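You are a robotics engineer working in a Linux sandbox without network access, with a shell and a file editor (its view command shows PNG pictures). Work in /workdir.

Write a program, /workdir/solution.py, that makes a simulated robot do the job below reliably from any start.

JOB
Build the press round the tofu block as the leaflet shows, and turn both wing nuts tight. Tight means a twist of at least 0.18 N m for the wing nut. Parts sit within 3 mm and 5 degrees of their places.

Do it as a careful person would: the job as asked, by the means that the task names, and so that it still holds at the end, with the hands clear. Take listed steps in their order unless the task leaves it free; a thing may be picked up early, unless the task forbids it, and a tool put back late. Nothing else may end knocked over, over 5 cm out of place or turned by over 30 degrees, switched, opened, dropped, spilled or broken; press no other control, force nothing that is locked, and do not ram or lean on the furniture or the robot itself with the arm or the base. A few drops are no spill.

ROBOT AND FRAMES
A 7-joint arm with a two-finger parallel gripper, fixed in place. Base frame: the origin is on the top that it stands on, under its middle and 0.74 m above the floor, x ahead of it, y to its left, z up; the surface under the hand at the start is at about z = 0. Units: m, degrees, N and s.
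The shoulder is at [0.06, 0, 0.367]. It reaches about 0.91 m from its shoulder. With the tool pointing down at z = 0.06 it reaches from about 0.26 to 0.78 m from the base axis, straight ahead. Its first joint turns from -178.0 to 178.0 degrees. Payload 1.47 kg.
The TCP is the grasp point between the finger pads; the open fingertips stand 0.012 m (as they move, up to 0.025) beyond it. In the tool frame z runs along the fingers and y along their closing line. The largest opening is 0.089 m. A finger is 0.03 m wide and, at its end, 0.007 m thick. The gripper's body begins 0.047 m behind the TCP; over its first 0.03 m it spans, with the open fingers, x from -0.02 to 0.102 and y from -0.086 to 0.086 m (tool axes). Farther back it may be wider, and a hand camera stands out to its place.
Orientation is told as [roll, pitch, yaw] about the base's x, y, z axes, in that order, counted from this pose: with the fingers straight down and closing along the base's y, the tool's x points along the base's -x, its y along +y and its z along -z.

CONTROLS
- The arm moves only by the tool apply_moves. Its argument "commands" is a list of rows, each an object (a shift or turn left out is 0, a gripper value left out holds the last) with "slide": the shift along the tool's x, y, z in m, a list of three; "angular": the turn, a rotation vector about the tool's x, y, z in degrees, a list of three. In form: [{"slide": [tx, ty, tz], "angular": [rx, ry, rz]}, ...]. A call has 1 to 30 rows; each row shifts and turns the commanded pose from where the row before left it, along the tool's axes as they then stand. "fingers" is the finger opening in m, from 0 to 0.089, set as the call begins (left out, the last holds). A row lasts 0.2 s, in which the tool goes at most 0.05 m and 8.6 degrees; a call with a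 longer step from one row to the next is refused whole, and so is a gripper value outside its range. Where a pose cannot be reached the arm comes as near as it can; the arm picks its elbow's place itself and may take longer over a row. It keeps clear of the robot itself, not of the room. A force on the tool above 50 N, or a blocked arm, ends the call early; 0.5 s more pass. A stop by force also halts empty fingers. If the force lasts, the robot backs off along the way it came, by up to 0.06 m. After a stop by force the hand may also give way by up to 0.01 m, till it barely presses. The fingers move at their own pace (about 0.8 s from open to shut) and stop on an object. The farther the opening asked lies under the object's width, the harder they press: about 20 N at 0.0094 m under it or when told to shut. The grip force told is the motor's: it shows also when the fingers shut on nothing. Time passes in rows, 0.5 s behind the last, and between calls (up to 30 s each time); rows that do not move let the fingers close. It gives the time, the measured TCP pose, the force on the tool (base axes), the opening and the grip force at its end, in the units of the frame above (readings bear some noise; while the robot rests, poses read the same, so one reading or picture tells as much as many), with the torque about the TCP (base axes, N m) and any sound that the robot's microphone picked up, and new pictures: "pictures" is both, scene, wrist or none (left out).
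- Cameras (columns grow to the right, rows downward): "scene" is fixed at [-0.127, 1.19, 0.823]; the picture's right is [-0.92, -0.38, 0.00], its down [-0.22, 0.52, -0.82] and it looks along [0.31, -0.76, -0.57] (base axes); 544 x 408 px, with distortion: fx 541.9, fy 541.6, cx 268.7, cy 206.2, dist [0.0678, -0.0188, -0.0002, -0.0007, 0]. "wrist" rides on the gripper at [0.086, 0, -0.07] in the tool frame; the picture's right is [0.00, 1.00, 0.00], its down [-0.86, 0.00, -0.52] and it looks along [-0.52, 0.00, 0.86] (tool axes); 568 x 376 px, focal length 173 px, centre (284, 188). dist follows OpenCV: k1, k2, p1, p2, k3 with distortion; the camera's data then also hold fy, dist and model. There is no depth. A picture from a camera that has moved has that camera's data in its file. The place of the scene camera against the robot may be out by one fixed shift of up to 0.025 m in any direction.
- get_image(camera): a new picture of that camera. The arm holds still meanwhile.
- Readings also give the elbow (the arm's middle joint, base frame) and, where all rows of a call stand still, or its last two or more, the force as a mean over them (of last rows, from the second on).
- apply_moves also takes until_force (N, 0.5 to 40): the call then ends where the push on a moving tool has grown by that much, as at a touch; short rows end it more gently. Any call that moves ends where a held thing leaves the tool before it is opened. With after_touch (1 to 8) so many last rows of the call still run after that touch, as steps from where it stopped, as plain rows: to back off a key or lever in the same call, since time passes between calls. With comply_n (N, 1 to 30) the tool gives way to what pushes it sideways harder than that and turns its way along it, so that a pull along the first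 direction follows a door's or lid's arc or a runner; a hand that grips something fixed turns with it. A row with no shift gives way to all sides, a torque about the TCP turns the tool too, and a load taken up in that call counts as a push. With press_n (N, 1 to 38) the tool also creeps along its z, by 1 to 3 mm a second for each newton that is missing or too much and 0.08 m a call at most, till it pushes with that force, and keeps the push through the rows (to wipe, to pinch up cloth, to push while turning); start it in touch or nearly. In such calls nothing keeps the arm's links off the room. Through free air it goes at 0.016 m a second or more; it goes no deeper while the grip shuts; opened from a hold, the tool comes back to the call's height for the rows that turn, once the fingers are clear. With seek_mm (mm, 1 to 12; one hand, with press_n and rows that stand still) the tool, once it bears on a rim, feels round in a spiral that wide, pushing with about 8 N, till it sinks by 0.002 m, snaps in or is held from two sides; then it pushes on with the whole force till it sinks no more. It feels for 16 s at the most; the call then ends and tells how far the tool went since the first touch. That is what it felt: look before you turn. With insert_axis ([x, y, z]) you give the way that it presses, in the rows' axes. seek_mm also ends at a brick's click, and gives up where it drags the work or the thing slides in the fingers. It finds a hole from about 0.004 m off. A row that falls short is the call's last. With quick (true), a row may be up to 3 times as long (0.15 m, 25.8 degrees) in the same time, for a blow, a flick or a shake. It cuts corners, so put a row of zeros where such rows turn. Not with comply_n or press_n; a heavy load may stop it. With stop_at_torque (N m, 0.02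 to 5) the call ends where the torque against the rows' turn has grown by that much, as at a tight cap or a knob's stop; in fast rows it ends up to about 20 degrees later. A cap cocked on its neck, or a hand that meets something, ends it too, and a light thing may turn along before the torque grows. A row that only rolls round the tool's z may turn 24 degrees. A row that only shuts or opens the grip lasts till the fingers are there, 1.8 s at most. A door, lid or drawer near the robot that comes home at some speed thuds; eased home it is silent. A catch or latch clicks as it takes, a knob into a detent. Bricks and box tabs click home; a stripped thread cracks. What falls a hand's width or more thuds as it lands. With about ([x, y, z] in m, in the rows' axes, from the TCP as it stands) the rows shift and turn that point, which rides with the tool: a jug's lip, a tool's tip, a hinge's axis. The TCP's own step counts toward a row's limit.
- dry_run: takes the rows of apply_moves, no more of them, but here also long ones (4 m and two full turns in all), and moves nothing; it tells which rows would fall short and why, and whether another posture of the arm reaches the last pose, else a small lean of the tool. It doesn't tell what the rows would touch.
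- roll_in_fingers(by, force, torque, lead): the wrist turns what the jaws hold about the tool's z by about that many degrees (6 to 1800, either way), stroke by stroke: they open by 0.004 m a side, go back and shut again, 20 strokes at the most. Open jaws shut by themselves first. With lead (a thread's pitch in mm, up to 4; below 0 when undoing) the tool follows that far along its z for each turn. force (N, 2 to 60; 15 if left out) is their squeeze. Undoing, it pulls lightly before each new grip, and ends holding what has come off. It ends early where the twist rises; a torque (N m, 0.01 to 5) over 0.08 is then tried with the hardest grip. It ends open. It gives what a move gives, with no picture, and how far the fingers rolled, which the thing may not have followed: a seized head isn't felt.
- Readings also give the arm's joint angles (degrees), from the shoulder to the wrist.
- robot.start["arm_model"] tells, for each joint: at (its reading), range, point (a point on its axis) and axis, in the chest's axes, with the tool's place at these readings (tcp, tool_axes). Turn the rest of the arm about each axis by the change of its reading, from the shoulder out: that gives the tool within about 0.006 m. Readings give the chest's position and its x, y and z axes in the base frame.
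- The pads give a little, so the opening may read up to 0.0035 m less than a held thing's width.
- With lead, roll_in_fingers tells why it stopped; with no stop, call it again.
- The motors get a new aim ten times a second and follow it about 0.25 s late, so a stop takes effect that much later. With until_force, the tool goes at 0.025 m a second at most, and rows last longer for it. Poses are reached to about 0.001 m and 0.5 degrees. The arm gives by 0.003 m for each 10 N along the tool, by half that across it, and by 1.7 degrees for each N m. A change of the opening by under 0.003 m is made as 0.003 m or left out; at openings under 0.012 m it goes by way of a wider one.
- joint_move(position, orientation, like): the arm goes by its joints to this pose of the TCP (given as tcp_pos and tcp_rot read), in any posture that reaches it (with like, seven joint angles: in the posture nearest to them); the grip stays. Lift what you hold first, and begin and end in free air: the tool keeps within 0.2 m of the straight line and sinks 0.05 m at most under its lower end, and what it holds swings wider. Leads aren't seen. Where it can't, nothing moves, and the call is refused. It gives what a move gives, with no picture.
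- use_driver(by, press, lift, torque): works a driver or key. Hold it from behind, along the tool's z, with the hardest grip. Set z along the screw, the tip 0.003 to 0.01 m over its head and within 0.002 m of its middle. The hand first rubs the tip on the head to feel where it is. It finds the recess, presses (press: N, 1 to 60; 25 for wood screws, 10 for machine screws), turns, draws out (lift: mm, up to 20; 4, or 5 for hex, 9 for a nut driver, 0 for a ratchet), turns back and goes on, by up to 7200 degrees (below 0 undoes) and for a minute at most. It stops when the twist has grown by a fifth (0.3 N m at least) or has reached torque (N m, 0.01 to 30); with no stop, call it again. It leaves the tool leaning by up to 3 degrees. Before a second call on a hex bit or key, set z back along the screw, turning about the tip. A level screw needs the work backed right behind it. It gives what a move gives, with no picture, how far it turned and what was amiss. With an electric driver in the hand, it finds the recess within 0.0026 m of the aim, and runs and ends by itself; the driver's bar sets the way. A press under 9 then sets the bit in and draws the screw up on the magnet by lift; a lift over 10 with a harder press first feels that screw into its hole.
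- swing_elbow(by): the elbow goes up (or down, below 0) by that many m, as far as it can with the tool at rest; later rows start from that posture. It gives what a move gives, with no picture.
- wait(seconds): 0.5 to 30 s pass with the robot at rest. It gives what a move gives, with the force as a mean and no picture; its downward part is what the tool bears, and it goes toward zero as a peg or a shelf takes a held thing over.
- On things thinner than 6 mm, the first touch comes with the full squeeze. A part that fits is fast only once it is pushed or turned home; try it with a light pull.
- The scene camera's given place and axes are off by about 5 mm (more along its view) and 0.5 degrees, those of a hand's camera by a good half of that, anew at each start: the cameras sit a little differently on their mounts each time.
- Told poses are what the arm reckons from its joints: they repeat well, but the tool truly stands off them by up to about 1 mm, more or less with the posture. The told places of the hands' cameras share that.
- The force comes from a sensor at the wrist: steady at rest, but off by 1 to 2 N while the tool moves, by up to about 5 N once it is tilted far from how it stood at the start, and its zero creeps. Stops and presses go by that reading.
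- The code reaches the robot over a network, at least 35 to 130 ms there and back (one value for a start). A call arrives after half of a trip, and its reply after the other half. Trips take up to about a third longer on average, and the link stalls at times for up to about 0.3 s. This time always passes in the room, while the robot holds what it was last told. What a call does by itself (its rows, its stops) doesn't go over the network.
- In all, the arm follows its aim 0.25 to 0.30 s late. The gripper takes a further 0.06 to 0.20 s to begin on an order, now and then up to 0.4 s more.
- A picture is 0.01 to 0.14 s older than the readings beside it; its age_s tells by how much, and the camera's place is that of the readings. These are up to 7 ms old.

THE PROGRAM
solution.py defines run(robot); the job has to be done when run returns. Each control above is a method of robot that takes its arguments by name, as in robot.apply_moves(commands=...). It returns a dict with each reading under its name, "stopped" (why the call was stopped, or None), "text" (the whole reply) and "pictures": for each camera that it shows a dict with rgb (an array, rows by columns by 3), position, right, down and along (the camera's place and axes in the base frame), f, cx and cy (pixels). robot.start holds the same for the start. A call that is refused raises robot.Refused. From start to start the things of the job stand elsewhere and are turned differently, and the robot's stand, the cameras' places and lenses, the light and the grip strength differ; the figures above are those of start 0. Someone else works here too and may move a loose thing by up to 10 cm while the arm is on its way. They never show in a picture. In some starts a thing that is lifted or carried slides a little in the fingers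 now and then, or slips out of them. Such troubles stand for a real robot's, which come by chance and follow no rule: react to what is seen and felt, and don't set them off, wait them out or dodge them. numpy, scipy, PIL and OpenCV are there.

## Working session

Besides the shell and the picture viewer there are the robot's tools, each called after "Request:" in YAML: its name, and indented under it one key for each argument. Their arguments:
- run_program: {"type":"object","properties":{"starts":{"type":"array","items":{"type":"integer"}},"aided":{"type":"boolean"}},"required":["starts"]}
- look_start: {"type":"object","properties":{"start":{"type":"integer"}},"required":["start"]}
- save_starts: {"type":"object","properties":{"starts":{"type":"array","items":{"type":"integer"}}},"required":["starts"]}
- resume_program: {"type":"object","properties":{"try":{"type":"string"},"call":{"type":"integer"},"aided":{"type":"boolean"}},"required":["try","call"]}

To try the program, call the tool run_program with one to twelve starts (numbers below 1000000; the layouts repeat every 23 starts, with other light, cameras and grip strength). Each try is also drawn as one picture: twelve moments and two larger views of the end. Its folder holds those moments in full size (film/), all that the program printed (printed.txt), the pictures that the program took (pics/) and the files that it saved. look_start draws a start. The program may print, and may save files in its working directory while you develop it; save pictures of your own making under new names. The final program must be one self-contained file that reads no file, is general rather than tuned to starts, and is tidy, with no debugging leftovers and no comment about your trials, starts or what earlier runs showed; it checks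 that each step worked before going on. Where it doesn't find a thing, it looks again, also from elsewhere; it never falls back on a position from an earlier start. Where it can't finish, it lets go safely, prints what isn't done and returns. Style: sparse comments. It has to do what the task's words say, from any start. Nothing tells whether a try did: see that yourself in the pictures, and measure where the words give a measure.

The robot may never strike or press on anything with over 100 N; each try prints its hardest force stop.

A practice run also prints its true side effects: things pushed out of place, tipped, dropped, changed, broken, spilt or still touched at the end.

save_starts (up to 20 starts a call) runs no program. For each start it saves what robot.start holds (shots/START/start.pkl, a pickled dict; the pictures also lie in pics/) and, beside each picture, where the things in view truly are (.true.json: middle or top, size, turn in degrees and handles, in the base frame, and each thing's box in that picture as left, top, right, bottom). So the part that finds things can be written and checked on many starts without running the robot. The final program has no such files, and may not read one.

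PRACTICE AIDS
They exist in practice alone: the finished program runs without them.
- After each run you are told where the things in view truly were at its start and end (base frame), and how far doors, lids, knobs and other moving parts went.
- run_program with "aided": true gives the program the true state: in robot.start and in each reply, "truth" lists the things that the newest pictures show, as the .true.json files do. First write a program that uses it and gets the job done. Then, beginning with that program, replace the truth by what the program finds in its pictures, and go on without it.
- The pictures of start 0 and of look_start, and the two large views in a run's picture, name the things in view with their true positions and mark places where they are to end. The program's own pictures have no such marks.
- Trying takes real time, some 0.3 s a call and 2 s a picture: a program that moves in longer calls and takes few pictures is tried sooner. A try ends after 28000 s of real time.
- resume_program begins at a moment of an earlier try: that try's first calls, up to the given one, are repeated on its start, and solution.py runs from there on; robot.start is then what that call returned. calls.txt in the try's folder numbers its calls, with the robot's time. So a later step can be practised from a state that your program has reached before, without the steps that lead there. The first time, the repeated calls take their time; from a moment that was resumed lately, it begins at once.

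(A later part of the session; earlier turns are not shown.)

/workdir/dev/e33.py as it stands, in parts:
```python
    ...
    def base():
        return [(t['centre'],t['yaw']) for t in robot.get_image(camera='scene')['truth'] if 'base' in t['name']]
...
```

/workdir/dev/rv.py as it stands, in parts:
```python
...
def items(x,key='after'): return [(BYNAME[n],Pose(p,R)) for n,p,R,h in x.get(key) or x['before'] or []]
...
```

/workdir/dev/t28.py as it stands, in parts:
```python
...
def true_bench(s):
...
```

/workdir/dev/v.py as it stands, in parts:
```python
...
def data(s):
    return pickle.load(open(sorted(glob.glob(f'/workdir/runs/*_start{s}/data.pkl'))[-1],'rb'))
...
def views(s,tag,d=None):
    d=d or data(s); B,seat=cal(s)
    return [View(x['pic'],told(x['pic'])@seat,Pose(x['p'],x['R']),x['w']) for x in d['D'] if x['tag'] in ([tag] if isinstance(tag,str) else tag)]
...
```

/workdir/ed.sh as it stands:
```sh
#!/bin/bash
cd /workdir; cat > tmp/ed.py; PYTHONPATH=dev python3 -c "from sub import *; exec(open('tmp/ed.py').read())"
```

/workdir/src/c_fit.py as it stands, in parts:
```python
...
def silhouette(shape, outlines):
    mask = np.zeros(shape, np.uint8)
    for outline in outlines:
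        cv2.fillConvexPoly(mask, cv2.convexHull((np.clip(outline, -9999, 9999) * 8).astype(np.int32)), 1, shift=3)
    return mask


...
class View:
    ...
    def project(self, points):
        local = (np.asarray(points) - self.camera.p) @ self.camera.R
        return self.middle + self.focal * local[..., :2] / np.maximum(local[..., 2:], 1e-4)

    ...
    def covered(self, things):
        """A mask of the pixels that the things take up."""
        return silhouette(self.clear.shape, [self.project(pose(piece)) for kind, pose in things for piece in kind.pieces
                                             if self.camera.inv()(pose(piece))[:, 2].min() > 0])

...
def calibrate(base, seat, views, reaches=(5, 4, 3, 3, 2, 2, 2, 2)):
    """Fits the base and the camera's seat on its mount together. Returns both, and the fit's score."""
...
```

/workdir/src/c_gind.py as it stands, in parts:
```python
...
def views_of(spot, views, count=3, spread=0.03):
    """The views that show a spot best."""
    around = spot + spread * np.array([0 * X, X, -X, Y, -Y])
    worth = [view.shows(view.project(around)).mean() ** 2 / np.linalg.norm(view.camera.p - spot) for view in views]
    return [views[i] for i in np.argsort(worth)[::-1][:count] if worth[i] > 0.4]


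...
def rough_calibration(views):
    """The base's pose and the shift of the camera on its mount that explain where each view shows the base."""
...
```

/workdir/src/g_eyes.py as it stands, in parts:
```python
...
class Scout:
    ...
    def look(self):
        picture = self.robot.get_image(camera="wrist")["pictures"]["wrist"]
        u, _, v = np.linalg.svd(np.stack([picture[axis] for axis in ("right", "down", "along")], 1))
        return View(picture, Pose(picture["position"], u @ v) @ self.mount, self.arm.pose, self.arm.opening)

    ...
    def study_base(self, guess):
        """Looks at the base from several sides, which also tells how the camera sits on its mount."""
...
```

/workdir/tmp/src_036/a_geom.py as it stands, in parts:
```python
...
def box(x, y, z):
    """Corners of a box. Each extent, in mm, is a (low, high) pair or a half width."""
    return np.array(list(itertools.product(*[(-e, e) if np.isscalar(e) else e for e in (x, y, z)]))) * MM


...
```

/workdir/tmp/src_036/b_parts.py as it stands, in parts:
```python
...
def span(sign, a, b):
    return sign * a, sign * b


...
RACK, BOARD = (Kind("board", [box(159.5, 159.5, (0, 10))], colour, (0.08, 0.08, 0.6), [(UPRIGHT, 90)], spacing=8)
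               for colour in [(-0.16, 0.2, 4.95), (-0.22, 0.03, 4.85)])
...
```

```bash
cd /workdir; ./ed.sh <<'E'
sub('g_eyes','''    def study_base(self, guess):''','''    def study_base(self, guess, from_afar):''')
sub('g_eyes','calibrate(*rough_calibration(views), views)','calibrate(*rough_calibration(views), from_afar + views)')
sub('g_eyes','calibrate(base, mount, views + [self.look()])','calibrate(base, mount, from_afar + views + [self.look()])')
sub('g_eyes','self.study_base(guess)','self.study_base(guess, views_of(guess.p, views, 3, 0.1))')
sub('g_eyes','if score > 0.55:\n            self.arm.move','if score > 0.5:\n            self.arm.move')
E
cd dev; cat t28.py | head -30; cat > t39.py <<'E'
from t28 import *
rows={}
for s in range(23):
    d=data(s); b=true_bench(s); V=views(s,['survey','base']+[t for t in set(x['tag'] for x in d['D']) if t.startswith('high')],d); C={}
    for v in V:
        for th in [b.base]+b.loose+b.boards:
            if np.linalg.norm(v.camera.p-th.pose.p)>0.45: continue
            m=cv2.erode(v.covered([th]),np.ones((3,3)))&v.clear&~v.covered([t for t in [b.base]+b.loose if t is not th])
            C.setdefault(th.kind.name+('G' if th.kind is RACK else ''),[]).append(v.colours[m>0])
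        if np.linalg.norm(v.camera.p-b.base.pose.p)<0.45:
            for sg in (1,-1):
                m=silhouette(v.clear.shape,[v.project(b.base.pose(box(100,span(sg,105,135),(0,))))])&v.clear&~v.covered([b.base]+b.loose+b.fixtures)
                C.setdefault('table',[]).append(v.colours[m>0])
    rows[s]={k:np.vstack(c) for k,c in C.items()}
pickle.dump(rows,open('../tmp/col.pkl','wb'))
for s in rows: print(s,*[np.median(rows[s][k],0).round(2) for k in('base','bar','table','board','boardG')])
E
python3 t39.py
```

```text
from st import *
def true_bench(s):
    d=data(s); P=lambda t,z=None:Pose([*t['centre'][:2],t['centre'][2] if z is None else z],turn(Z,t['yaw']))
    b=Bench(P(truths(d,BASE)[0],0))
    b.boards=[Thing(k,P(truths(d,k)[0],0)) for k in BOARDS]
    b.fixtures+=[Thing(HOLDERS,b.boards[0].pose),Thing(LEAFLET,P(truths(d,LEAFLET)[0],0))]
    for k in SEATS:
        for t in truths(d,k):
            p=P(t)
            if t['tilt']>5: p=p@Pose(R=turn(X,t['tilt'])@turn(Z,-20 if k is NUT and t['tilt']>45 else 0))
            b.loose.append(Thing(k,p))
    return b
def edge(b,th):
    pts=th.pose(th.kind.surface); o=[]
    for k,p in b.boards+[b.base]:
        l=np.abs(p.inv()(pts))[:,:2]-k.pieces[0].max(0)[:2]; o.append(np.linalg.norm(np.maximum(l,0),axis=1).min())
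    return min(o)*1000
if __name__=='__main__':
  for s in range(23):
    b=true_bench(s); out=[]
    for th in b.loose:
        if th.kind is TOFU:
            c,g=Planner(b,th).best_grasp(th.pose); out.append(f'tofu x{th.pose.p[0]*1000:.0f} c{c:.1f} lean {g and np.degrees(np.arcsin(abs(g.tool.y[2]))):.0f}')
        elif th.kind in(NUT,COLLAR):
            if th.pose.tilt>5 or edge(b,th)>0: out.append(f"{th.kind.name[-3:]} t{th.pose.tilt:.0f}"+(f" e{edge(b,th):.0f}" if b.floor(th.pose.p)==0 else ''))
        elif th.pose.tilt>1: out.append(f'{th.kind.name} t{th.pose.tilt:.0f}')
    print(s,' | '.join(out))
0 [0.18 0.12 4.64] [0.21 0.15 4.46] [0.25 0.24 4.83] [-0.21  0.06  4.97] [-0.15  0.2   5.01]
1 [0.12 0.07 4.79] [0.15 0.11 4.67] [0.19 0.19 4.95] [-0.24  0.01  4.94] [-0.19  0.16  5.23]
2 [0.13 0.1  4.8 ] [0.17 0.14 4.74] [0.2  0.21 4.91] [-0.23  0.03  5.04] [-0.17  0.19  5.14]
3 [0.11 0.08 4.75] [0.15 0.13 4.53] [0.19 0.21 4.88] [-0.25  0.02  4.94] [-0.19  0.17  5.05]
4 [0.14 0.12 4.74] [0.16 0.15 4.54] [0.18 0.2  4.95] [-0.23  0.05  4.94] [-0.18  0.2   5.1 ]
5 [0.15 0.11 4.86] [0.18 0.15 4.76] [0.22 0.23 5.02] [-0.21  0.05  5.03] [-0.15  0.19  5.08]
6 [0.19 0.15 4.69] [0.21 0.17 4.64] [0.24 0.24 4.95] [-0.18  0.07  4.88] [-0.13  0.23  5.07]
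7 [0.18 0.12 4.84] [0.21 0.15 4.63] [0.25 0.24 5.  ] [-0.2   0.05  5.12] [-0.11  0.19  5.15]
8 [0.21 0.16 4.81] [0.25 0.2  4.67] [0.28 0.28 4.95] [-0.16  0.1   4.98] [-0.1   0.25  5.13]
9 [0.12 0.12 4.8 ] [0.16 0.16 4.6 ] [0.19 0.24 4.93] [-0.24  0.06  4.9 ] [-0.19  0.21  5.13]
10 [0.16 0.13 4.64] [0.17 0.15 4.66] [0.2  0.21 4.91] [-0.21  0.05  4.92] [-0.17  0.2   5.13]
11 [0.09 0.06 4.59] [0.12 0.1  4.5 ] [0.16 0.18 4.72] [-0.26 -0.    4.75] [-0.19  0.15  4.9 ]
12 [0.14 0.08 4.72] [0.17 0.11 4.59] [0.22 0.2  4.89] [-0.22  0.01  4.9 ] [-0.15  0.17  5.04]
13 [0.18 0.12 4.68] [0.22 0.16 4.49] [0.25 0.24 4.88] [-0.18  0.06  4.81] [-0.11  0.2   5.03]
14 [0.19 0.1  4.7 ] [0.22 0.13 4.57] [0.26 0.22 4.95] [-0.18  0.03  4.93] [-0.11  0.17  5.03]
15 [0.19 0.1  4.8 ] [0.23 0.13 4.67] [0.3  0.27 5.16] [-0.22  0.01  5.03] [-0.15  0.2   5.24]
16 [0.15 0.12 4.73] [0.2  0.16 4.6 ] [0.23 0.25 4.89] [-0.2   0.06  4.87] [-0.14  0.21  5.07]
17 [0.12 0.06 4.74] [0.15 0.1  4.61] [0.19 0.18 4.89] [-0.24 -0.01  4.89] [-0.19  0.14  5.15]
18 [0.13 0.1  4.82] [0.18 0.15 4.65] [0.2  0.23 4.98] [-0.24  0.04  5.03] [-0.18  0.19  5.16]
19 [0.15 0.1  4.84] [0.19 0.14 4.71] [0.23 0.23 4.93] [-0.2   0.04  5.01] [-0.15  0.2   5.13]
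20 [0.16 0.11 4.7 ] [0.2  0.15 4.51] [0.22 0.2  4.76] [-0.2   0.05  4.9 ] [-0.13  0.19  5.01]
21 [0.19 0.14 4.61] [0.21 0.15 4.56] [0.23 0.21 4.77] [-0.17  0.06  4.81] [-0.12  0.21  4.95]
22 [0.19 0.16 4.81] [0.23 0.21 4.69] [0.26 0.28 4.97] [-0.19  0.1   5.09] [-0.12  0.25  5.24]
```

```bash
cd /workdir; ls; wc -l src/*.py; cat src/a_geom.py src/b_parts.py
```

```text
dev
ed.sh
mk.sh
pics
runs
shots
solution.py
src
start0
tmp
  158 src/a_geom.py
  152 src/b_parts.py
  194 src/c_fit.py
  106 src/c_gind.py
  207 src/d_arm.py
  183 src/e_bench.py
  303 src/f_plan.py
  191 src/g_eyes.py
  356 src/h_build.py
 1850 total
"""Builds the tofu press in the leaflet's order and tightens both wing nuts."""
import contextlib
import functools
import itertools

import cv2
import numpy as np
from scipy.spatial import ConvexHull
from scipy.spatial.distance import cdist
from scipy.spatial.transform import Rotation

MM = 0.001
X, Y, Z = np.eye(3)


# ---------------------------------------------------------------- geometry

def first(pair):
    return pair[0]


def second(pair):
    return pair[1]


def unit(v):
    return v / np.maximum(np.linalg.norm(v, axis=-1, keepdims=True), 1e-12)


def wrap(degrees):
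    return (degrees + 180) % 360 - 180


def heading(v):
    return np.degrees(np.arctan2(v[1], v[0]))


def turn(axis, degrees):
    return cv2.Rodrigues(unit(np.asarray(axis, float)) * np.radians(degrees))[0]


def angle_between(a, b):
    return np.degrees(np.arccos(np.clip(unit(a) @ unit(b), -1, 1)))


def swing(a, b):
    """The shortest rotation that takes direction a to direction b."""
    return turn(np.cross(a, b) + 1e-9 * np.cross(a, [1, 2, 3]), angle_between(a, b))


class Pose:
    def __init__(self, p=(0, 0, 0), R=np.eye(3)):
        self.p, self.R = np.array(p, float), np.array(R, float)

    def __matmul__(self, other):
        return Pose(self.p + self.R @ other.p, self.R @ other.R)

    def __call__(self, points):
        return np.asarray(points) @ self.R.T + self.p

    def inv(self):
        return Pose(-self.R.T @ self.p, self.R.T)

    def shifted(self, by):
        return Pose(self.p + by, self.R)

    def at_height(self, z):
        return Pose([self.p[0], self.p[1], z], self.R)

    def turned(self, R, about):
        return Pose(about + R @ (self.p - about), R @ self.R)

    def distance(self, other):
        return np.linalg.norm(self.p - other.p)

    def angle(self, other):
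        return np.degrees(np.arccos(np.clip((np.sum(self.R * other.R) - 1) / 2, -1, 1)))

    x = property(lambda self: self.R[:, 0])
    y = property(lambda self: self.R[:, 1])
    z = property(lambda self: self.R[:, 2])
    tilt = property(lambda self: angle_between(self.z, Z))


def box(x, y, z):
    """Corners of a box. Each extent, in mm, is a (low, high) pair or a half width."""
    return np.array(list(itertools.product(*[(-e, e) if np.isscalar(e) else e for e in (x, y, z)]))) * MM


def circle(x, radius, z, corners=32):
    a = np.linspace(0, 2 * np.pi, corners + 1)
    return np.stack([x + radius * np.cos(a), radius * np.sin(a), z + 0 * a], 1) * MM


def cylinder(x, radius, low, high):
    return np.vstack([circle(x, radius, low)[1:], circle(x, radius, high)[1:]])


def rectangle(x, y, z):
    return box(x, y, (z,))[[0, 1, 3, 2, 0]]


def along(a, b, spacing):
    """Cuts a line into equal stretches. Returns their middles and the vector of one."""
    n = max(1, round(np.linalg.norm(b - a) / spacing))
    return a + (b - a) * ((np.arange(n) + 0.5) / n)[:, None], (b - a) / n


STEP, BRIGHT_LINE, DARK_LINE = 0, 1, -1


class Solid:
    """A union of convex pieces, with points along its edges and along the lines drawn on it."""

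    def __init__(self, pieces, lines=(), spacing=2.5 * MM):
        hulls = [ConvexHull(piece) for piece in pieces]
        self.pieces = pieces
        self.corners = np.vstack(pieces)
        self.low, self.high = self.corners.min(0), self.corners.max(0)
        self.planes = [np.unique(hull.equations.round(6) + 0.0, axis=0) for hull in hulls]
        rows = [row for hull in hulls for row in self._edge_rows(hull, spacing)]
        for line, kind in lines:
            for a, b in zip(line, line[1:]):
                points, stretch = along(a, b, spacing)
                rows += [(p, stretch, Z, Z, False, kind) for p in points]
        self.points, self.stretches, self.left, self.right, self.smooth, self.kind = map(np.array, zip(*rows))

    def _edge_rows(self, hull, spacing):
        for i, neighbours in enumerate(hull.neighbors):
            for k, j in enumerate(neighbours):
                left, right = hull.equations[i, :3], hull.equations[j, :3]
                if j < i or left @ right > 0.9999:
                    continue
                a, b = hull.points[np.delete(hull.simplices[i], k)]
                (points, stretch), smooth = along(a, b, spacing), left @ right > 0.9
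                beyond = [left + right] if smooth else [left - 0.1 * right, right - 0.1 * left]
                free = np.all([self.distance(points + 0.2 * MM * unit(v)) > 0 for v in beyond], axis=0)
                yield from ((p, stretch, left, right, smooth, STEP) for p in points[free])

    def distance(self, points):
        """A lower bound of each point's distance from the solid; negative inside."""
        return np.min([(points @ e[:, :3].T + e[:, 3]).max(1) for e in self.planes], axis=0)

    def hides(self, points, eye):
        hidden = np.zeros(len(points), bool)
        for e in self.planes:
            near, far = points @ e[:, :3].T + e[:, 3] + 0.03 * MM, e[:, :3] @ eye + e[:, 3]
            t = near / np.where(near == far, 1e-12, near - far)
            enter = np.where(near > 0, np.where(far > 0, 2, t), 0).max(1)
            leave = np.where((near <= 0) & (far > 0), t, 1).min(1)
            hidden |= enter < leave
        return hidden

    def edges_seen_from(self, eye):
        sight = eye - self.points
        left, right = (sight * self.left).sum(1) > 0, (sight * self.right).sum(1) > 0
        index = np.flatnonzero(~self.smooth | (left != right))
        return index[~self.hides(self.points[index], eye)]


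# ---------------------------------------------------------------- the kit (mm)
# The base's origin lies on the table under its middle; the other parts' origins are their middles.

BASE_TOP, GROOVE_Y, NOTCH_X, STUD_X, STUD_TOP = 28, 36, 52, 98, 140
SIGNS = (-1, 1)


def span(sign, a, b):
    return sign * a, sign * b


def wing(sign):
    outline = [(7, 2), (18, 9), (21, 21.5), (13.5, 22), (7, 11.5)]
    return np.array([(sign * x, y, z - 11) for x, z in outline for y in (-1.5, 1.5)]) * MM


def bores(places, radius, heights):
    return [(circle(x, radius, z, 14), STEP) for x in places for z in heights]


BASE_PRINT = ([(rectangle(43.9, 28, BASE_TOP), BRIGHT_LINE)]
              + [(box((x,), 19, (BASE_TOP,)), DARK_LINE) for x in 13.3 * np.arange(-2.5, 3)])
UPRIGHT, ON_SIDE, UPSIDE_DOWN = np.eye(3), turn(X, 90), turn(X, 180)
TUMBLES = [(turn(Y, pitch) @ turn(X, roll), 360) for pitch in (0, -22, 22, -50, 50, -90, 90)
           for roll in np.linspace(0, 180, 1 + round(6 * np.cos(np.radians(pitch))))]


class Kind(Solid):
    """A solid with its colour (log red/green, log green/blue, log green), that colour's spread,
    and the ways it can rest: each an orientation and the turn after which it looks the same."""

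    def __init__(self, name, pieces, colour, spread, rests, lines=(), spacing=2.5):
        super().__init__(pieces, lines, spacing * MM)
        self.name, self.colour, self.spread, self.rests = name, colour, spread, rests
        self.radius = np.linalg.norm(self.corners, axis=1).max()

    def surface(self):
        return np.vstack([skin(piece, min(self.radius / 15, 2.5 * MM)) for piece in self.pieces])

    def twins(self):
        """The turns about its own axis after which it looks the same."""
        return [turn(Z, yaw) for yaw in range(0, 360, self.rests[0][1])]

    def likeness(self, colours):
        return np.exp(-(((colours - self.colour) / self.spread) ** 2).sum(-1) / 2)

    def resting(self, pose, level):
        return pose.shifted(Z * (level - pose(self.corners)[:, 2].min()))

    def levelled(self, pose):
        """The nearest pose in which it rests on level ground."""
        up = max((pose.R @ twin @ rest[2] for rest, _ in self.rests for twin in self.twins), key=lambda up: up[2])
        return pose.turned(swing(up, Z), pose.p)


BASE = Kind("base", [box(120, 80, (0, BASE_TOP))] + [cylinder(s * STUD_X, 7, BASE_TOP, 104) for s in SIGNS]
            + [cylinder(s * STUD_X, 3.7, 104, STUD_TOP - 0.3) for s in SIGNS],
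            (0.15, 0.11, 4.55), (0.08, 0.07, 0.3), [(UPRIGHT, 180)],
            BASE_PRINT + [(rectangle(75.5, span(s, 30.5, 41.5), BASE_TOP), STEP) for s in SIGNS], 4)
TOFU = Kind("tofu", [box(43.6, 27.6, 17.7)], (0.04, 0.13, 5.5), (0.08, 0.09, 0.4), [(UPRIGHT, 180), (ON_SIDE, 180)])
LONG_SIDE = Kind("long side", [box(75, 5, (-31, 4)), box(46.5, 5, (4, 31))]
                 + [box(span(s, 57.5, 75), 5, (4, 31)) for s in SIGNS],
                 (0.26, 0.39, 4.9), (0.09, 0.1, 0.55), [(UPRIGHT, 180), (ON_SIDE, 360)])
SHORT_SIDE = Kind("short side", [box(55, 5, (0, 27)), box(30.5, 5, (-27, 0))]
                  + [box(span(s, 41.5, 55), 5, (-27, 0)) for s in SIGNS],
                  (0.46, 0.27, 4.55), (0.1, 0.11, 0.55), [(UPRIGHT, 180), (ON_SIDE, 360)])
LID = Kind("lid", [box(46, 30, (-20, -8)), box(27.3, 12.7, (-8, 19.7))],
           (0.26, 0.37, 4.9), (0.09, 0.1, 0.55), [(UPRIGHT, 180)])
BAR = Kind("bar", [box(118, 15, 8)], (0.2, 0.15, 4.45), (0.09, 0.08, 0.3), [(UPRIGHT, 180), (ON_SIDE, 180)],
           bores((-STUD_X, STUD_X), 4.6, (-8, 8)), 3)
COLLAR = Kind("collar", [cylinder(0, 12, -6, 6)], (0.0, 0.01, 4.3), (0.07, 0.07, 0.35),
              [(UPRIGHT, 1), (ON_SIDE, 180)], bores((0,), 4.3, (-6, 6)))
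NUT = Kind("wing nut", [cylinder(0, 9, -11, 2)] + [wing(s) for s in SIGNS], (0.02, 0.04, 5.2), (0.07, 0.07, 0.55),
           [(UPRIGHT, 180)] + [(ON_SIDE @ turn(Z, roll), 360) for roll in (-21, 0, 21)] + [(turn(X, 127), 360)],
           bores((0,), 4, (-11, 2)), 1.8)
RACK, BOARD = (Kind("board", [box(159.5, 159.5, (0, 10))], colour, (0.08, 0.08, 0.6), [(UPRIGHT, 90)], spacing=8)
               for colour in [(-0.16, 0.2, 4.95), (-0.22, 0.03, 4.85)])
REVERSIBLE = TOFU, BAR, COLLAR
RACK_SLOTS = list(zip([LONG_SIDE, LONG_SIDE, SHORT_SIDE, SHORT_SIDE], [(20, y, 10) for y in (-115, -40, 35, 110)]))
HOLDERS = Solid([box(kind.high[0] / MM + 5, 10, (0, 12)) + np.array(at) * MM for kind, at in RACK_SLOTS], spacing=0.1)
LEAFLET = Kind("leaflet", [np.vstack([box(210, 97, (0,)), box(210, (85, 97), (265,))])],
               (0.04, 0.06, 5.55), (0.1, 0.1, 0.25), [(UPRIGHT, 360)], spacing=10)
ROBOT_STAND = Solid([box(141, (-134, 219), (75, 100)), box((-23, 143), 36, (100, 430)), box((-5, 125), 80, (100, 430)),
                     box((-135, -75), (140, 200), (100, 900))], spacing=0.1)


def right_way_up(kind, pose):
    return pose @ Pose(R=UPSIDE_DOWN) if kind in REVERSIBLE and pose.z[2] < 0 else pose


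def nearest_twin(kind, pose, like):
    return min((pose @ Pose(R=twin) for twin in kind.twins), key=like.angle)


def seat(x, y, z, yaw=0):
    return Pose(np.array([x, y, z]) * MM, turn(Z, yaw))


# The parts' places on the base, in the leaflet's order.
SEATS = {TOFU: [seat(0, 0, 46)],
         LONG_SIDE: [seat(0, s * GROOVE_Y, 51) for s in SIGNS],
         SHORT_SIDE: [seat(s * NOTCH_X, 0, 55, 90) for s in SIGNS],
         LID: [seat(0, 0, 84)],
         BAR: [seat(0, 0, 112)],
         COLLAR: [seat(s * STUD_X, 0, 126) for s in SIGNS],
         NUT: [seat(s * STUD_X, 0, 143) for s in SIGNS]}


# ---------------------------------------------------------------- the hand (mm, tool frame)

def fingertip(opening):
    """How far the fingers reach beyond the TCP, in m."""
    return np.sqrt(0.055 ** 2 - (opening / 2 - 0.009) ** 2) - 0.030


def finger_pieces(opening):
    y, z = opening / 2 / MM, fingertip(opening) / MM
    knuckle = np.arctan2(z + 30, y - 9) - np.radians(29)
    outlines = [(15, [(y, z), (y + 7, z), (y + 7, z - 44), (y, z - 44)]),
                (10, [(y + 7, z - 10), (y + 13, z - 14), (y + 18, z - 46), (y + 4, z - 46)]),
                (15, [(y + 4, z - 42), (y + 11, z - 39), (y + 18, z - 44), (27, -80), (13, -72)]),
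                (10, [(y + 15, z - 41), (y + 32, z - 57), (y + 26, z - 68), (y + 4, z - 53)]),
                (9, [(y + 30, z - 55), (35 + 57 * np.cos(knuckle), -91 + 57 * np.sin(knuckle)), (40, -98),
                     (y + 20, z - 65)])]
    return [np.array([(x, sign * a, b) for a, b in outline for x in (-half, half)]) * MM
            for half, outline in outlines for sign in SIGNS]


def skin(piece, spacing):
    """Points all over a convex piece."""
    points = []
    for corners in piece[ConvexHull(piece).simplices]:
        n = int(np.ptp(corners, axis=0).max() / spacing * 1.5) + 1
        points += [np.array([i, j, n - i - j]) @ corners / n for i in range(n + 1) for j in range(n + 1 - i)]
    points = np.array(points)
    return np.vstack([piece, points[np.unique((points / spacing).round(), axis=0, return_index=True)[1]]])


HOUSING = np.vstack([skin(np.vstack([box(29, 30, (-47,)), box(33, 53, (-72,)), box(41, 55, (-160,))]), 10 * MM),
                     skin(box((-63, -36), 20, (-128, -82)), 10 * MM),
                     skin(box((72, 112), 17, (-108, -63)), 8 * MM),
                     skin(box((35, 100), 15, (-135, -92)), 12 * MM),
                     skin(cylinder(0, 52, -340, -160)[::4], 25 * MM)])


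@functools.cache
def finger_skin(opening_mm):
    return np.vstack([skin(piece, 5 * MM) for piece in finger_pieces(opening_mm * MM)])
```

```bash
cd /workdir; cat src/c_fit.py src/c_gind.py
```

```text
# ---------------------------------------------------------------- pictures and edge fitting

def silhouette(shape, outlines):
    mask = np.zeros(shape, np.uint8)
    for outline in outlines:
        cv2.fillConvexPoly(mask, cv2.convexHull((np.clip(outline, -9999, 9999) * 8).astype(np.int32)), 1, shift=3)
    return mask


def steepest(image):
    return np.percentile(np.hypot(*np.gradient(image[:len(image) * 2 // 3].mean(2))), 98) + 1e-9


class View:
    """A wrist picture with the pose of the camera that took it."""

    def __init__(self, picture, camera, tool, opening):
        self.rgb, self.camera, self.tool, self.opening = picture["rgb"], camera, tool, opening
        self.focal, self.middle = picture["f"], np.array([picture["cx"], picture["cy"]]) - 0.5
        self.tone = cv2.GaussianBlur(self.rgb.astype(np.float32) + 25, (0, 0), 0.6)
        sharpness = steepest(np.log(self.tone)) / steepest(cv2.GaussianBlur(np.log(self.tone), (0, 0), 1.5))
        self.gain = np.clip((1.9 / sharpness) ** 2, 1, 1.8)  # Makes up for a soft lens.
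        self.colours = np.log(self.tone) @ np.float32([[1, 0, 0], [-1, 1, 1], [0, -1, 0]])
        hand = [self.project(tool(piece)) for piece in finger_pieces(opening) + [box(30, 50, (-80, -50))]]
        self.clear = 1 - cv2.dilate(silhouette(self.rgb.shape[:2], hand), np.ones((5, 5)))

    def project(self, points):
        local = (np.asarray(points) - self.camera.p) @ self.camera.R
        return self.middle + self.focal * local[..., :2] / np.maximum(local[..., 2:], 1e-4)

    def cast(self, points, z):
        """Where the lines of sight through the points meet a level."""
        eye = self.camera.p
        return eye + (points - eye) * (eye[2] - z) / np.maximum(eye[2] - points[:, 2:], 0.01)

    def covered(self, things):
        """A mask of the pixels that the things take up."""
        return silhouette(self.clear.shape, [self.project(pose(piece)) for kind, pose in things for piece in kind.pieces
                                             if self.camera.inv()(pose(piece))[:, 2].min() > 0])

    def shows(self, pixels, border=3):
        size = np.array(self.clear.shape[::-1])
        inside = np.all((pixels >= border) & (pixels <= size - 1 - border), axis=-1)
        at = np.clip(pixels, 0, size - 1).round().astype(int)
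        return inside & (self.clear[at[..., 1], at[..., 0]] > 0)


def sample(image, pixels):
    pixels = np.clip(pixels, -9, 9999).astype(np.float32)
    return cv2.remap(image, pixels[..., 0], pixels[..., 1], cv2.INTER_LINEAR, borderMode=cv2.BORDER_REPLICATE)


class Edges:
    """The edge points of a posed solid that a view shows, and the picture's edges next to them."""

    def __init__(self, view, solid, pose, others, reach):
        index = solid.edges_seen_from(pose.inv()(view.camera.p))
        points = pose(solid.points[index])
        keep = view.shows(view.project(points))
        for other, place in others:
            keep[keep] = ~other.hides(place.inv()(points[keep]), place.inv()(view.camera.p))
        self.view, self.index, self.points = view, index[keep], points[keep]
        self.pixels = view.project(self.points)
        run = view.project(self.points + solid.stretches[self.index] @ pose.R.T / 2) - self.pixels
        self.length = np.minimum(np.linalg.norm(run, axis=1), 1.5)
        self.normals = unit(run)[:, ::-1] * [1, -1]
        self.offset = self.strength = np.zeros(len(run))
        if len(run):
            self._search(unit(run), solid.kind[self.index], reach)

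    def _search(self, run, kind, reach):
        steps = np.arange(-2 * reach - 4, 2 * reach + 5) / 2
        line = self.pixels[:, None] + steps[:, None] * self.normals[:, None]
        tone = sum(sample(self.view.tone, line + k * run[:, None]) for k in (-1, 0, 1))
        tone /= np.sqrt(tone.mean(1, keepdims=True) * tone.min(1, keepdims=True))
        step = np.sqrt(((tone[:, 4:-2] - tone[:, 2:-4]) ** 2).mean(2))
        ridge = (tone[:, 3:-3] - (tone[:, 6:] + tone[:, :-6]) / 2).mean(2)
        response = np.where(kind[:, None] == STEP, step, np.maximum(ridge * kind[:, None], 0))
        before, at, after, steps = response[:, :-2], response[:, 1:-1], response[:, 2:], steps[4:-4]
        peaks = at * ((at >= before) & (at > after))
        best = np.arange(len(at)), (np.minimum(peaks, 0.08) * np.exp(-(steps / reach) ** 2)).argmax(1)
        bend = np.maximum(2 * at[best] - before[best] - after[best], 1e-9)
        self.offset = steps[best[1]] + np.clip((after[best] - before[best]) / bend / 4, -0.25, 0.25)
        self.strength = np.clip((peaks[best] * self.view.gain - 0.012) / 0.04, 0, 1)

    def slopes(self):
        """How many pixels each point moves across its edge for a metre along each axis."""
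        camera = self.view.camera
        local = (self.points - camera.p) @ camera.R
        back = -(self.normals * local[:, :2]).sum(1, keepdims=True) / local[:, 2:]
        return np.hstack([self.normals, back]) * self.view.focal / local[:, 2:] @ camera.R.T

    def agreement(self, within=0.8):
        return self.strength * np.exp(-(self.offset / within) ** 2)


def edges_of_group(view, solid, pose, riders, others, reach):
    group = [(solid, pose)] + [(kind, pose @ offset) for kind, offset in riders]
    return [Edges(view, *member, [*others, *group[:i], *group[i + 1:]], reach) for i, member in enumerate(group)]


def robust_step(jacobian, offsets, weights, stiffness, pull, scale):
    step = np.zeros(len(pull))
    for _ in range(4):
        w = weights / (1 + ((offsets - jacobian @ step) / scale) ** 2) ** 2
        step = np.linalg.solve(jacobian.T * w @ jacobian + stiffness, jacobian.T * w @ offsets - stiffness @ pull)
    return step


def nudged(pose, step):
    return Pose(pose.p + step[:3], cv2.Rodrigues(step[3:6])[0] @ pose.R)


FREE = (20, 20, 20, 30, 30, 30)
FLAT = (20, 20, 0.1, 0.01, 0.01, 30)
TIPPED = (20, 20, 0.3, 8, 8, 30)
PROPPED = (20, 20, 6, 10, 10, 30)
SEATED = (5, 5, 1, 1.5, 1.5, 10)


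def fit(solid, pose, views, others=(), slack=FREE, reaches=(6, 4, 3, 2, 2), axes=np.eye(3), riders=()):
    """Moves a solid, with the things that ride on it, onto the pictures' edges.

    slack is its freedom along and about the axes (mm, degrees).
    Returns the pose and the share of the edges that the pictures bear out."""
    frame = np.kron(np.eye(2), axes)
    stiffness = frame @ np.diag((np.array(slack) * np.repeat([MM, np.pi / 180], 3)) ** -2.0) @ frame.T
    moved, score = np.zeros(6), 0.0
    for reach in reaches if views else ():
        found = [edges for view in views for edges in edges_of_group(view, solid, pose, riders, others, reach)]
        points, slopes, offsets, length, strength, agreement = (
            np.concatenate(c) for c in zip(*[(e.points, e.slopes(), e.offset, e.length, e.strength, e.agreement())
                                             for e in found]))
        if len(points) < 12:
            return pose, 0.0
        step = robust_step(np.hstack([slopes, np.cross(points - pose.p, slopes)]), offsets, length * strength,
                           stiffness, moved, reach / 2)
        pose, moved, score = nudged(pose, step), moved + step, agreement @ length / length.sum()
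    return pose, score


def calibrate(base, seat, views, reaches=(5, 4, 3, 3, 2, 2, 2, 2)):
    """Fits the base and the camera's seat on its mount together. Returns both, and the fit's score."""
    slack = np.array([*FLAT, 5, 5, 8, 0.7, 0.7, 0.7]) * np.tile(np.repeat([MM, np.pi / 180], 3), 2)
    cameras, score = [view.camera for view in views], 0.0
    moved = np.concatenate([np.zeros(6), seat.p, cv2.Rodrigues(seat.R)[0].ravel()])
    for reach in reaches:
        rows = []
        for view, camera in zip(views, cameras):
            eye = view.camera = camera @ seat
            e = Edges(view, BASE, base, (), reach)
            slopes = e.slopes()
            jacobian = [slopes, np.cross(e.points - base.p, slopes),
                        -slopes @ eye.R, -np.cross(e.points - eye.p, slopes) @ eye.R]
            rows.append((np.hstack(jacobian), e.offset, e.length, e.strength, e.agreement()))
        jacobian, offsets, length, strength, agreement = map(np.concatenate, zip(*rows))
        step = robust_step(jacobian, offsets, length * strength, np.diag(slack ** -2.0), moved, reach / 2)
        base, seat, moved = nudged(base, step), nudged(seat, step[6:]), moved + step
        score = agreement @ length / length.sum()
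    for view, camera in zip(views, cameras):
        view.camera = camera
    return base, seat, score


def best_fit(solid, starts, views, *settings, **options):
    """The fit from the first of several poses, unless one from another is clearly better."""
    fits = [fit(solid, start, views, *settings, **options) for start in starts]
    best = max(fits, key=second)
    return best if best[1] > fits[0][1] + 0.04 else fits[0]


def way_out(tool):
    """The steepest direction in which the pads slide off a part."""
    return unit(Z - tool.y * tool.y[2])


def fit_in_hand(kind, pose, view):
    """Fits a held part, which can slide down and swivel between the pads."""
    tool, up = view.tool, way_out(view.tool)
    across, slack = np.cross(tool.y, up), (3, 0.5, 2, 0.5, 3, 0.5)
    slides = [0 * up, -5 * up, -10 * up] + [sign * 7 * across for sign in SIGNS if kind is BAR]
    if kind is not NUT:
        faces = [np.cross(np.cross(pose.z, tool.y), pose.z), pose.z] if kind is COLLAR else pose.R.T
        face = max(faces, key=lambda axis: abs(axis @ tool.y))
        pose = pose.turned(swing(face * np.sign(face @ tool.y), tool.y), tool.p)
        pose, slack = pose.shifted(tool.y * (tool.y @ (tool.p - pose.p))), (3, 0.5, 1, 0.3, 1, 0.5)
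    if kind is LONG_SIDE and abs(pose.y @ tool.y) > 0.9:
        slack = 1, 0.5, 1, 0.2, 0.2, 0.5
    if kind is SHORT_SIDE and abs(pose.y @ tool.y) > 0.9:
        slack, slides = (0.5, 0.5, 1, 0.2, 0.2, 0.5), slides[:1]
    starts = [pose.shifted(slide * MM) for slide in slides]
    return best_fit(kind, starts, [view], slack=slack, axes=np.stack([across, tool.y, up], 1))


# ---------------------------------------------------------------- finding things

def level_grid(spot, z, cell, half):
    ticks = np.arange(-half, half + 1) * cell
    return np.stack(np.broadcast_arrays(spot[0] + ticks, spot[1] + ticks[:, None], z), -1)


def views_of(spot, views, count=3, spread=0.03):
    """The views that show a spot best."""
    around = spot + spread * np.array([0 * X, X, -X, Y, -Y])
    worth = [view.shows(view.project(around)).mean() ** 2 / np.linalg.norm(view.camera.p - spot) for view in views]
    return [views[i] for i in np.argsort(worth)[::-1][:count] if worth[i] > 0.4]


def apart(found, distance, angle=360):
    """The scored poses that aren't like a better one, best first."""
    kept = []
    for score, pose in sorted(found, key=lambda item: -item[0]):
        if all(pose.distance(other) > distance or pose.angle(other) > angle for other in kept):
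            kept.append(pose)
            yield score, pose


def base_sightings(view, cell=2.5 * MM):
    """Where a view shows the base's white outline between its two dark grooves."""
    pattern = np.zeros((281, 281), np.float32)
    for tone, x, y in (0.8, 45, 29), (0, 43, 27), (-1, 75, (31, 41)), (-1, 75, (-41, -31)):
        pattern[silhouette(pattern.shape, [box(x, y, (0,))[:, :2] * 4 / cell + 140]) > 0] = tone
    grid = level_grid(view.tool.p, BASE_TOP * MM, cell, 150)
    tone = sample(view.colours[..., 2], view.project(grid))
    detail = (tone - cv2.GaussianBlur(tone, (0, 0), 3)) * view.shows(view.project(grid))
    for yaw in range(0, 180, 3):
        turned = cv2.warpAffine(pattern, cv2.getRotationMatrix2D((140, 140), -yaw, 1), pattern.shape)
        turned = cv2.GaussianBlur(turned, (0, 0), 3)[::4, ::4]
        match = cv2.matchTemplate(detail, turned - cv2.GaussianBlur(turned, (0, 0), 3), cv2.TM_CCORR)
        _, best, _, at = cv2.minMaxLoc(match / np.sqrt(cv2.blur(detail ** 2, (61, 61)) + 1e-3)[35:-35, 35:-35])
        yield best, Pose(grid[at[1] + 35, at[0] + 35], turn(Z, yaw)).at_height(0)


def rough_calibration(views):
    """The base's pose and the shift of the camera on its mount that explain where each view shows the base."""
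    apparent = [best_fit(BASE, [pose for _, pose in itertools.islice(apart(base_sightings(view), 2 * MM, 2), 4)],
                         [view], slack=(20, 20, 10, 0.01, 0.01, 30))[0] for view in views]
    effects = np.vstack([np.column_stack([X, Y, -view.camera.R]) for view in views])
    solution = np.linalg.lstsq(effects, np.concatenate([pose.p for pose in apparent]), rcond=None)[0]
    return Pose([*solution[:2], 0], apparent[0].R), Pose(solution[2:])


def press_sightings(base, riders, views):
    """For each turn of the base, the shift that best lays its edges and its riders' on the pictures' edges."""
    shifts, yaws, scores = level_grid(0 * X, 0, 4 * MM, 30).reshape(-1, 1, 3), range(-30, 31, 3), 0
    for view in views:
        found = edges_of_group(view, BASE, base, riders, (), 1)
        points, normals = (np.vstack(column)[::4] for column in zip(*[(e.points, e.normals) for e in found]))
        slope = np.dstack(np.gradient(cv2.GaussianBlur(view.colours[..., 2], (0, 0), 1))[::-1])
        across = (dot(sample(slope, view.project((points - base.p) @ turn(Z, -yaw) + base.p + shifts)), normals)
                  for yaw in yaws)
        scores = scores + np.array([np.minimum(np.abs(values), 0.04).mean((1, 2)) for values in across])
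    for yaw, row in zip(yaws, scores):
        yield row.max(), Pose(base.p + shifts[row.argmax(), 0], turn(Z, yaw) @ base.R)


def sightings(kind, rests, views, spot, radius, ignored=()):
    """For each way a thing could rest near a spot, the place where its outline best encloses its colour."""
    sizes = np.sort(kind.high - kind.low)
    cell = np.clip(np.sqrt(sizes[1] * sizes[2]) / 20, 1.8 * MM, 8 * MM)
    half, play = int(1.25 * kind.radius / cell) + 4, int(radius / cell) + 1
    level = spot[2] + 0.01
    grid = level_grid(spot, level, cell, half + play)
    pixels = [view.project(grid) for view in views]
    seen = np.float32([view.shows(at, 0) for view, at in zip(views, pixels)])
    maps = np.float32([kind.likeness(sample(view.colours, at)) * (1 - sample(view.covered(ignored), at))
                       for view, at in zip(views, pixels)])
    maps *= seen / np.maximum(seen.sum(0), 1)
    if not views or cv2.blur(maps.sum(0), (5, 5))[half:-half, half:-half].max() < 0.15:
        return
    for rest, period in rests:
        height = spot[2] - (kind.corners @ rest[2]).min()
        for yaw in np.arange(0, period, 15 if kind.radius < 0.06 else 7.5):
            pose, contrast = Pose([*spot[:2], height], turn(Z, yaw) @ rest), 0
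            for view, alike in zip(views, maps):
                shadows = [view.cast(pose(piece), level) for piece in kind.pieces]
                inside = silhouette((2 * half + 1,) * 2, [(s - spot)[:, :2] / cell + half for s in shadows])
                rim = inside - cv2.erode(inside, np.ones((9, 9)))
                ring = cv2.dilate(inside, np.ones((7, 7))) - inside
                kernel = np.float32(rim / max(rim.sum(), 1) - ring / max(ring.sum(), 1))
                contrast = contrast + cv2.matchTemplate(alike, kernel, cv2.TM_CCORR)
            _, best, _, at = cv2.minMaxLoc(contrast)
            yield best, pose.shifted(np.array([at[0] - play, at[1] - play, 0]) * cell)


def colour_contrast(kind, pose, views, ignored):
    """How much more a posed thing has its colour than its surroundings do."""
    within, around = [], []
    for view in views:
        inside = view.covered([(kind, pose)])
        ring = cv2.dilate(inside, np.ones((7, 7))) & ~inside & ~view.covered(ignored)
        within += list(kind.likeness(view.colours[inside & view.clear > 0]))
        around += list(kind.likeness(view.colours[ring & view.clear > 0]))
    return np.mean(within) - np.mean(around) if within and around else 0.0


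def lookalikes(kind, things):
    return [thing for thing in things if thing.kind in SEATS and kind.likeness(np.array(thing.kind.colour)) > 0.1]
```

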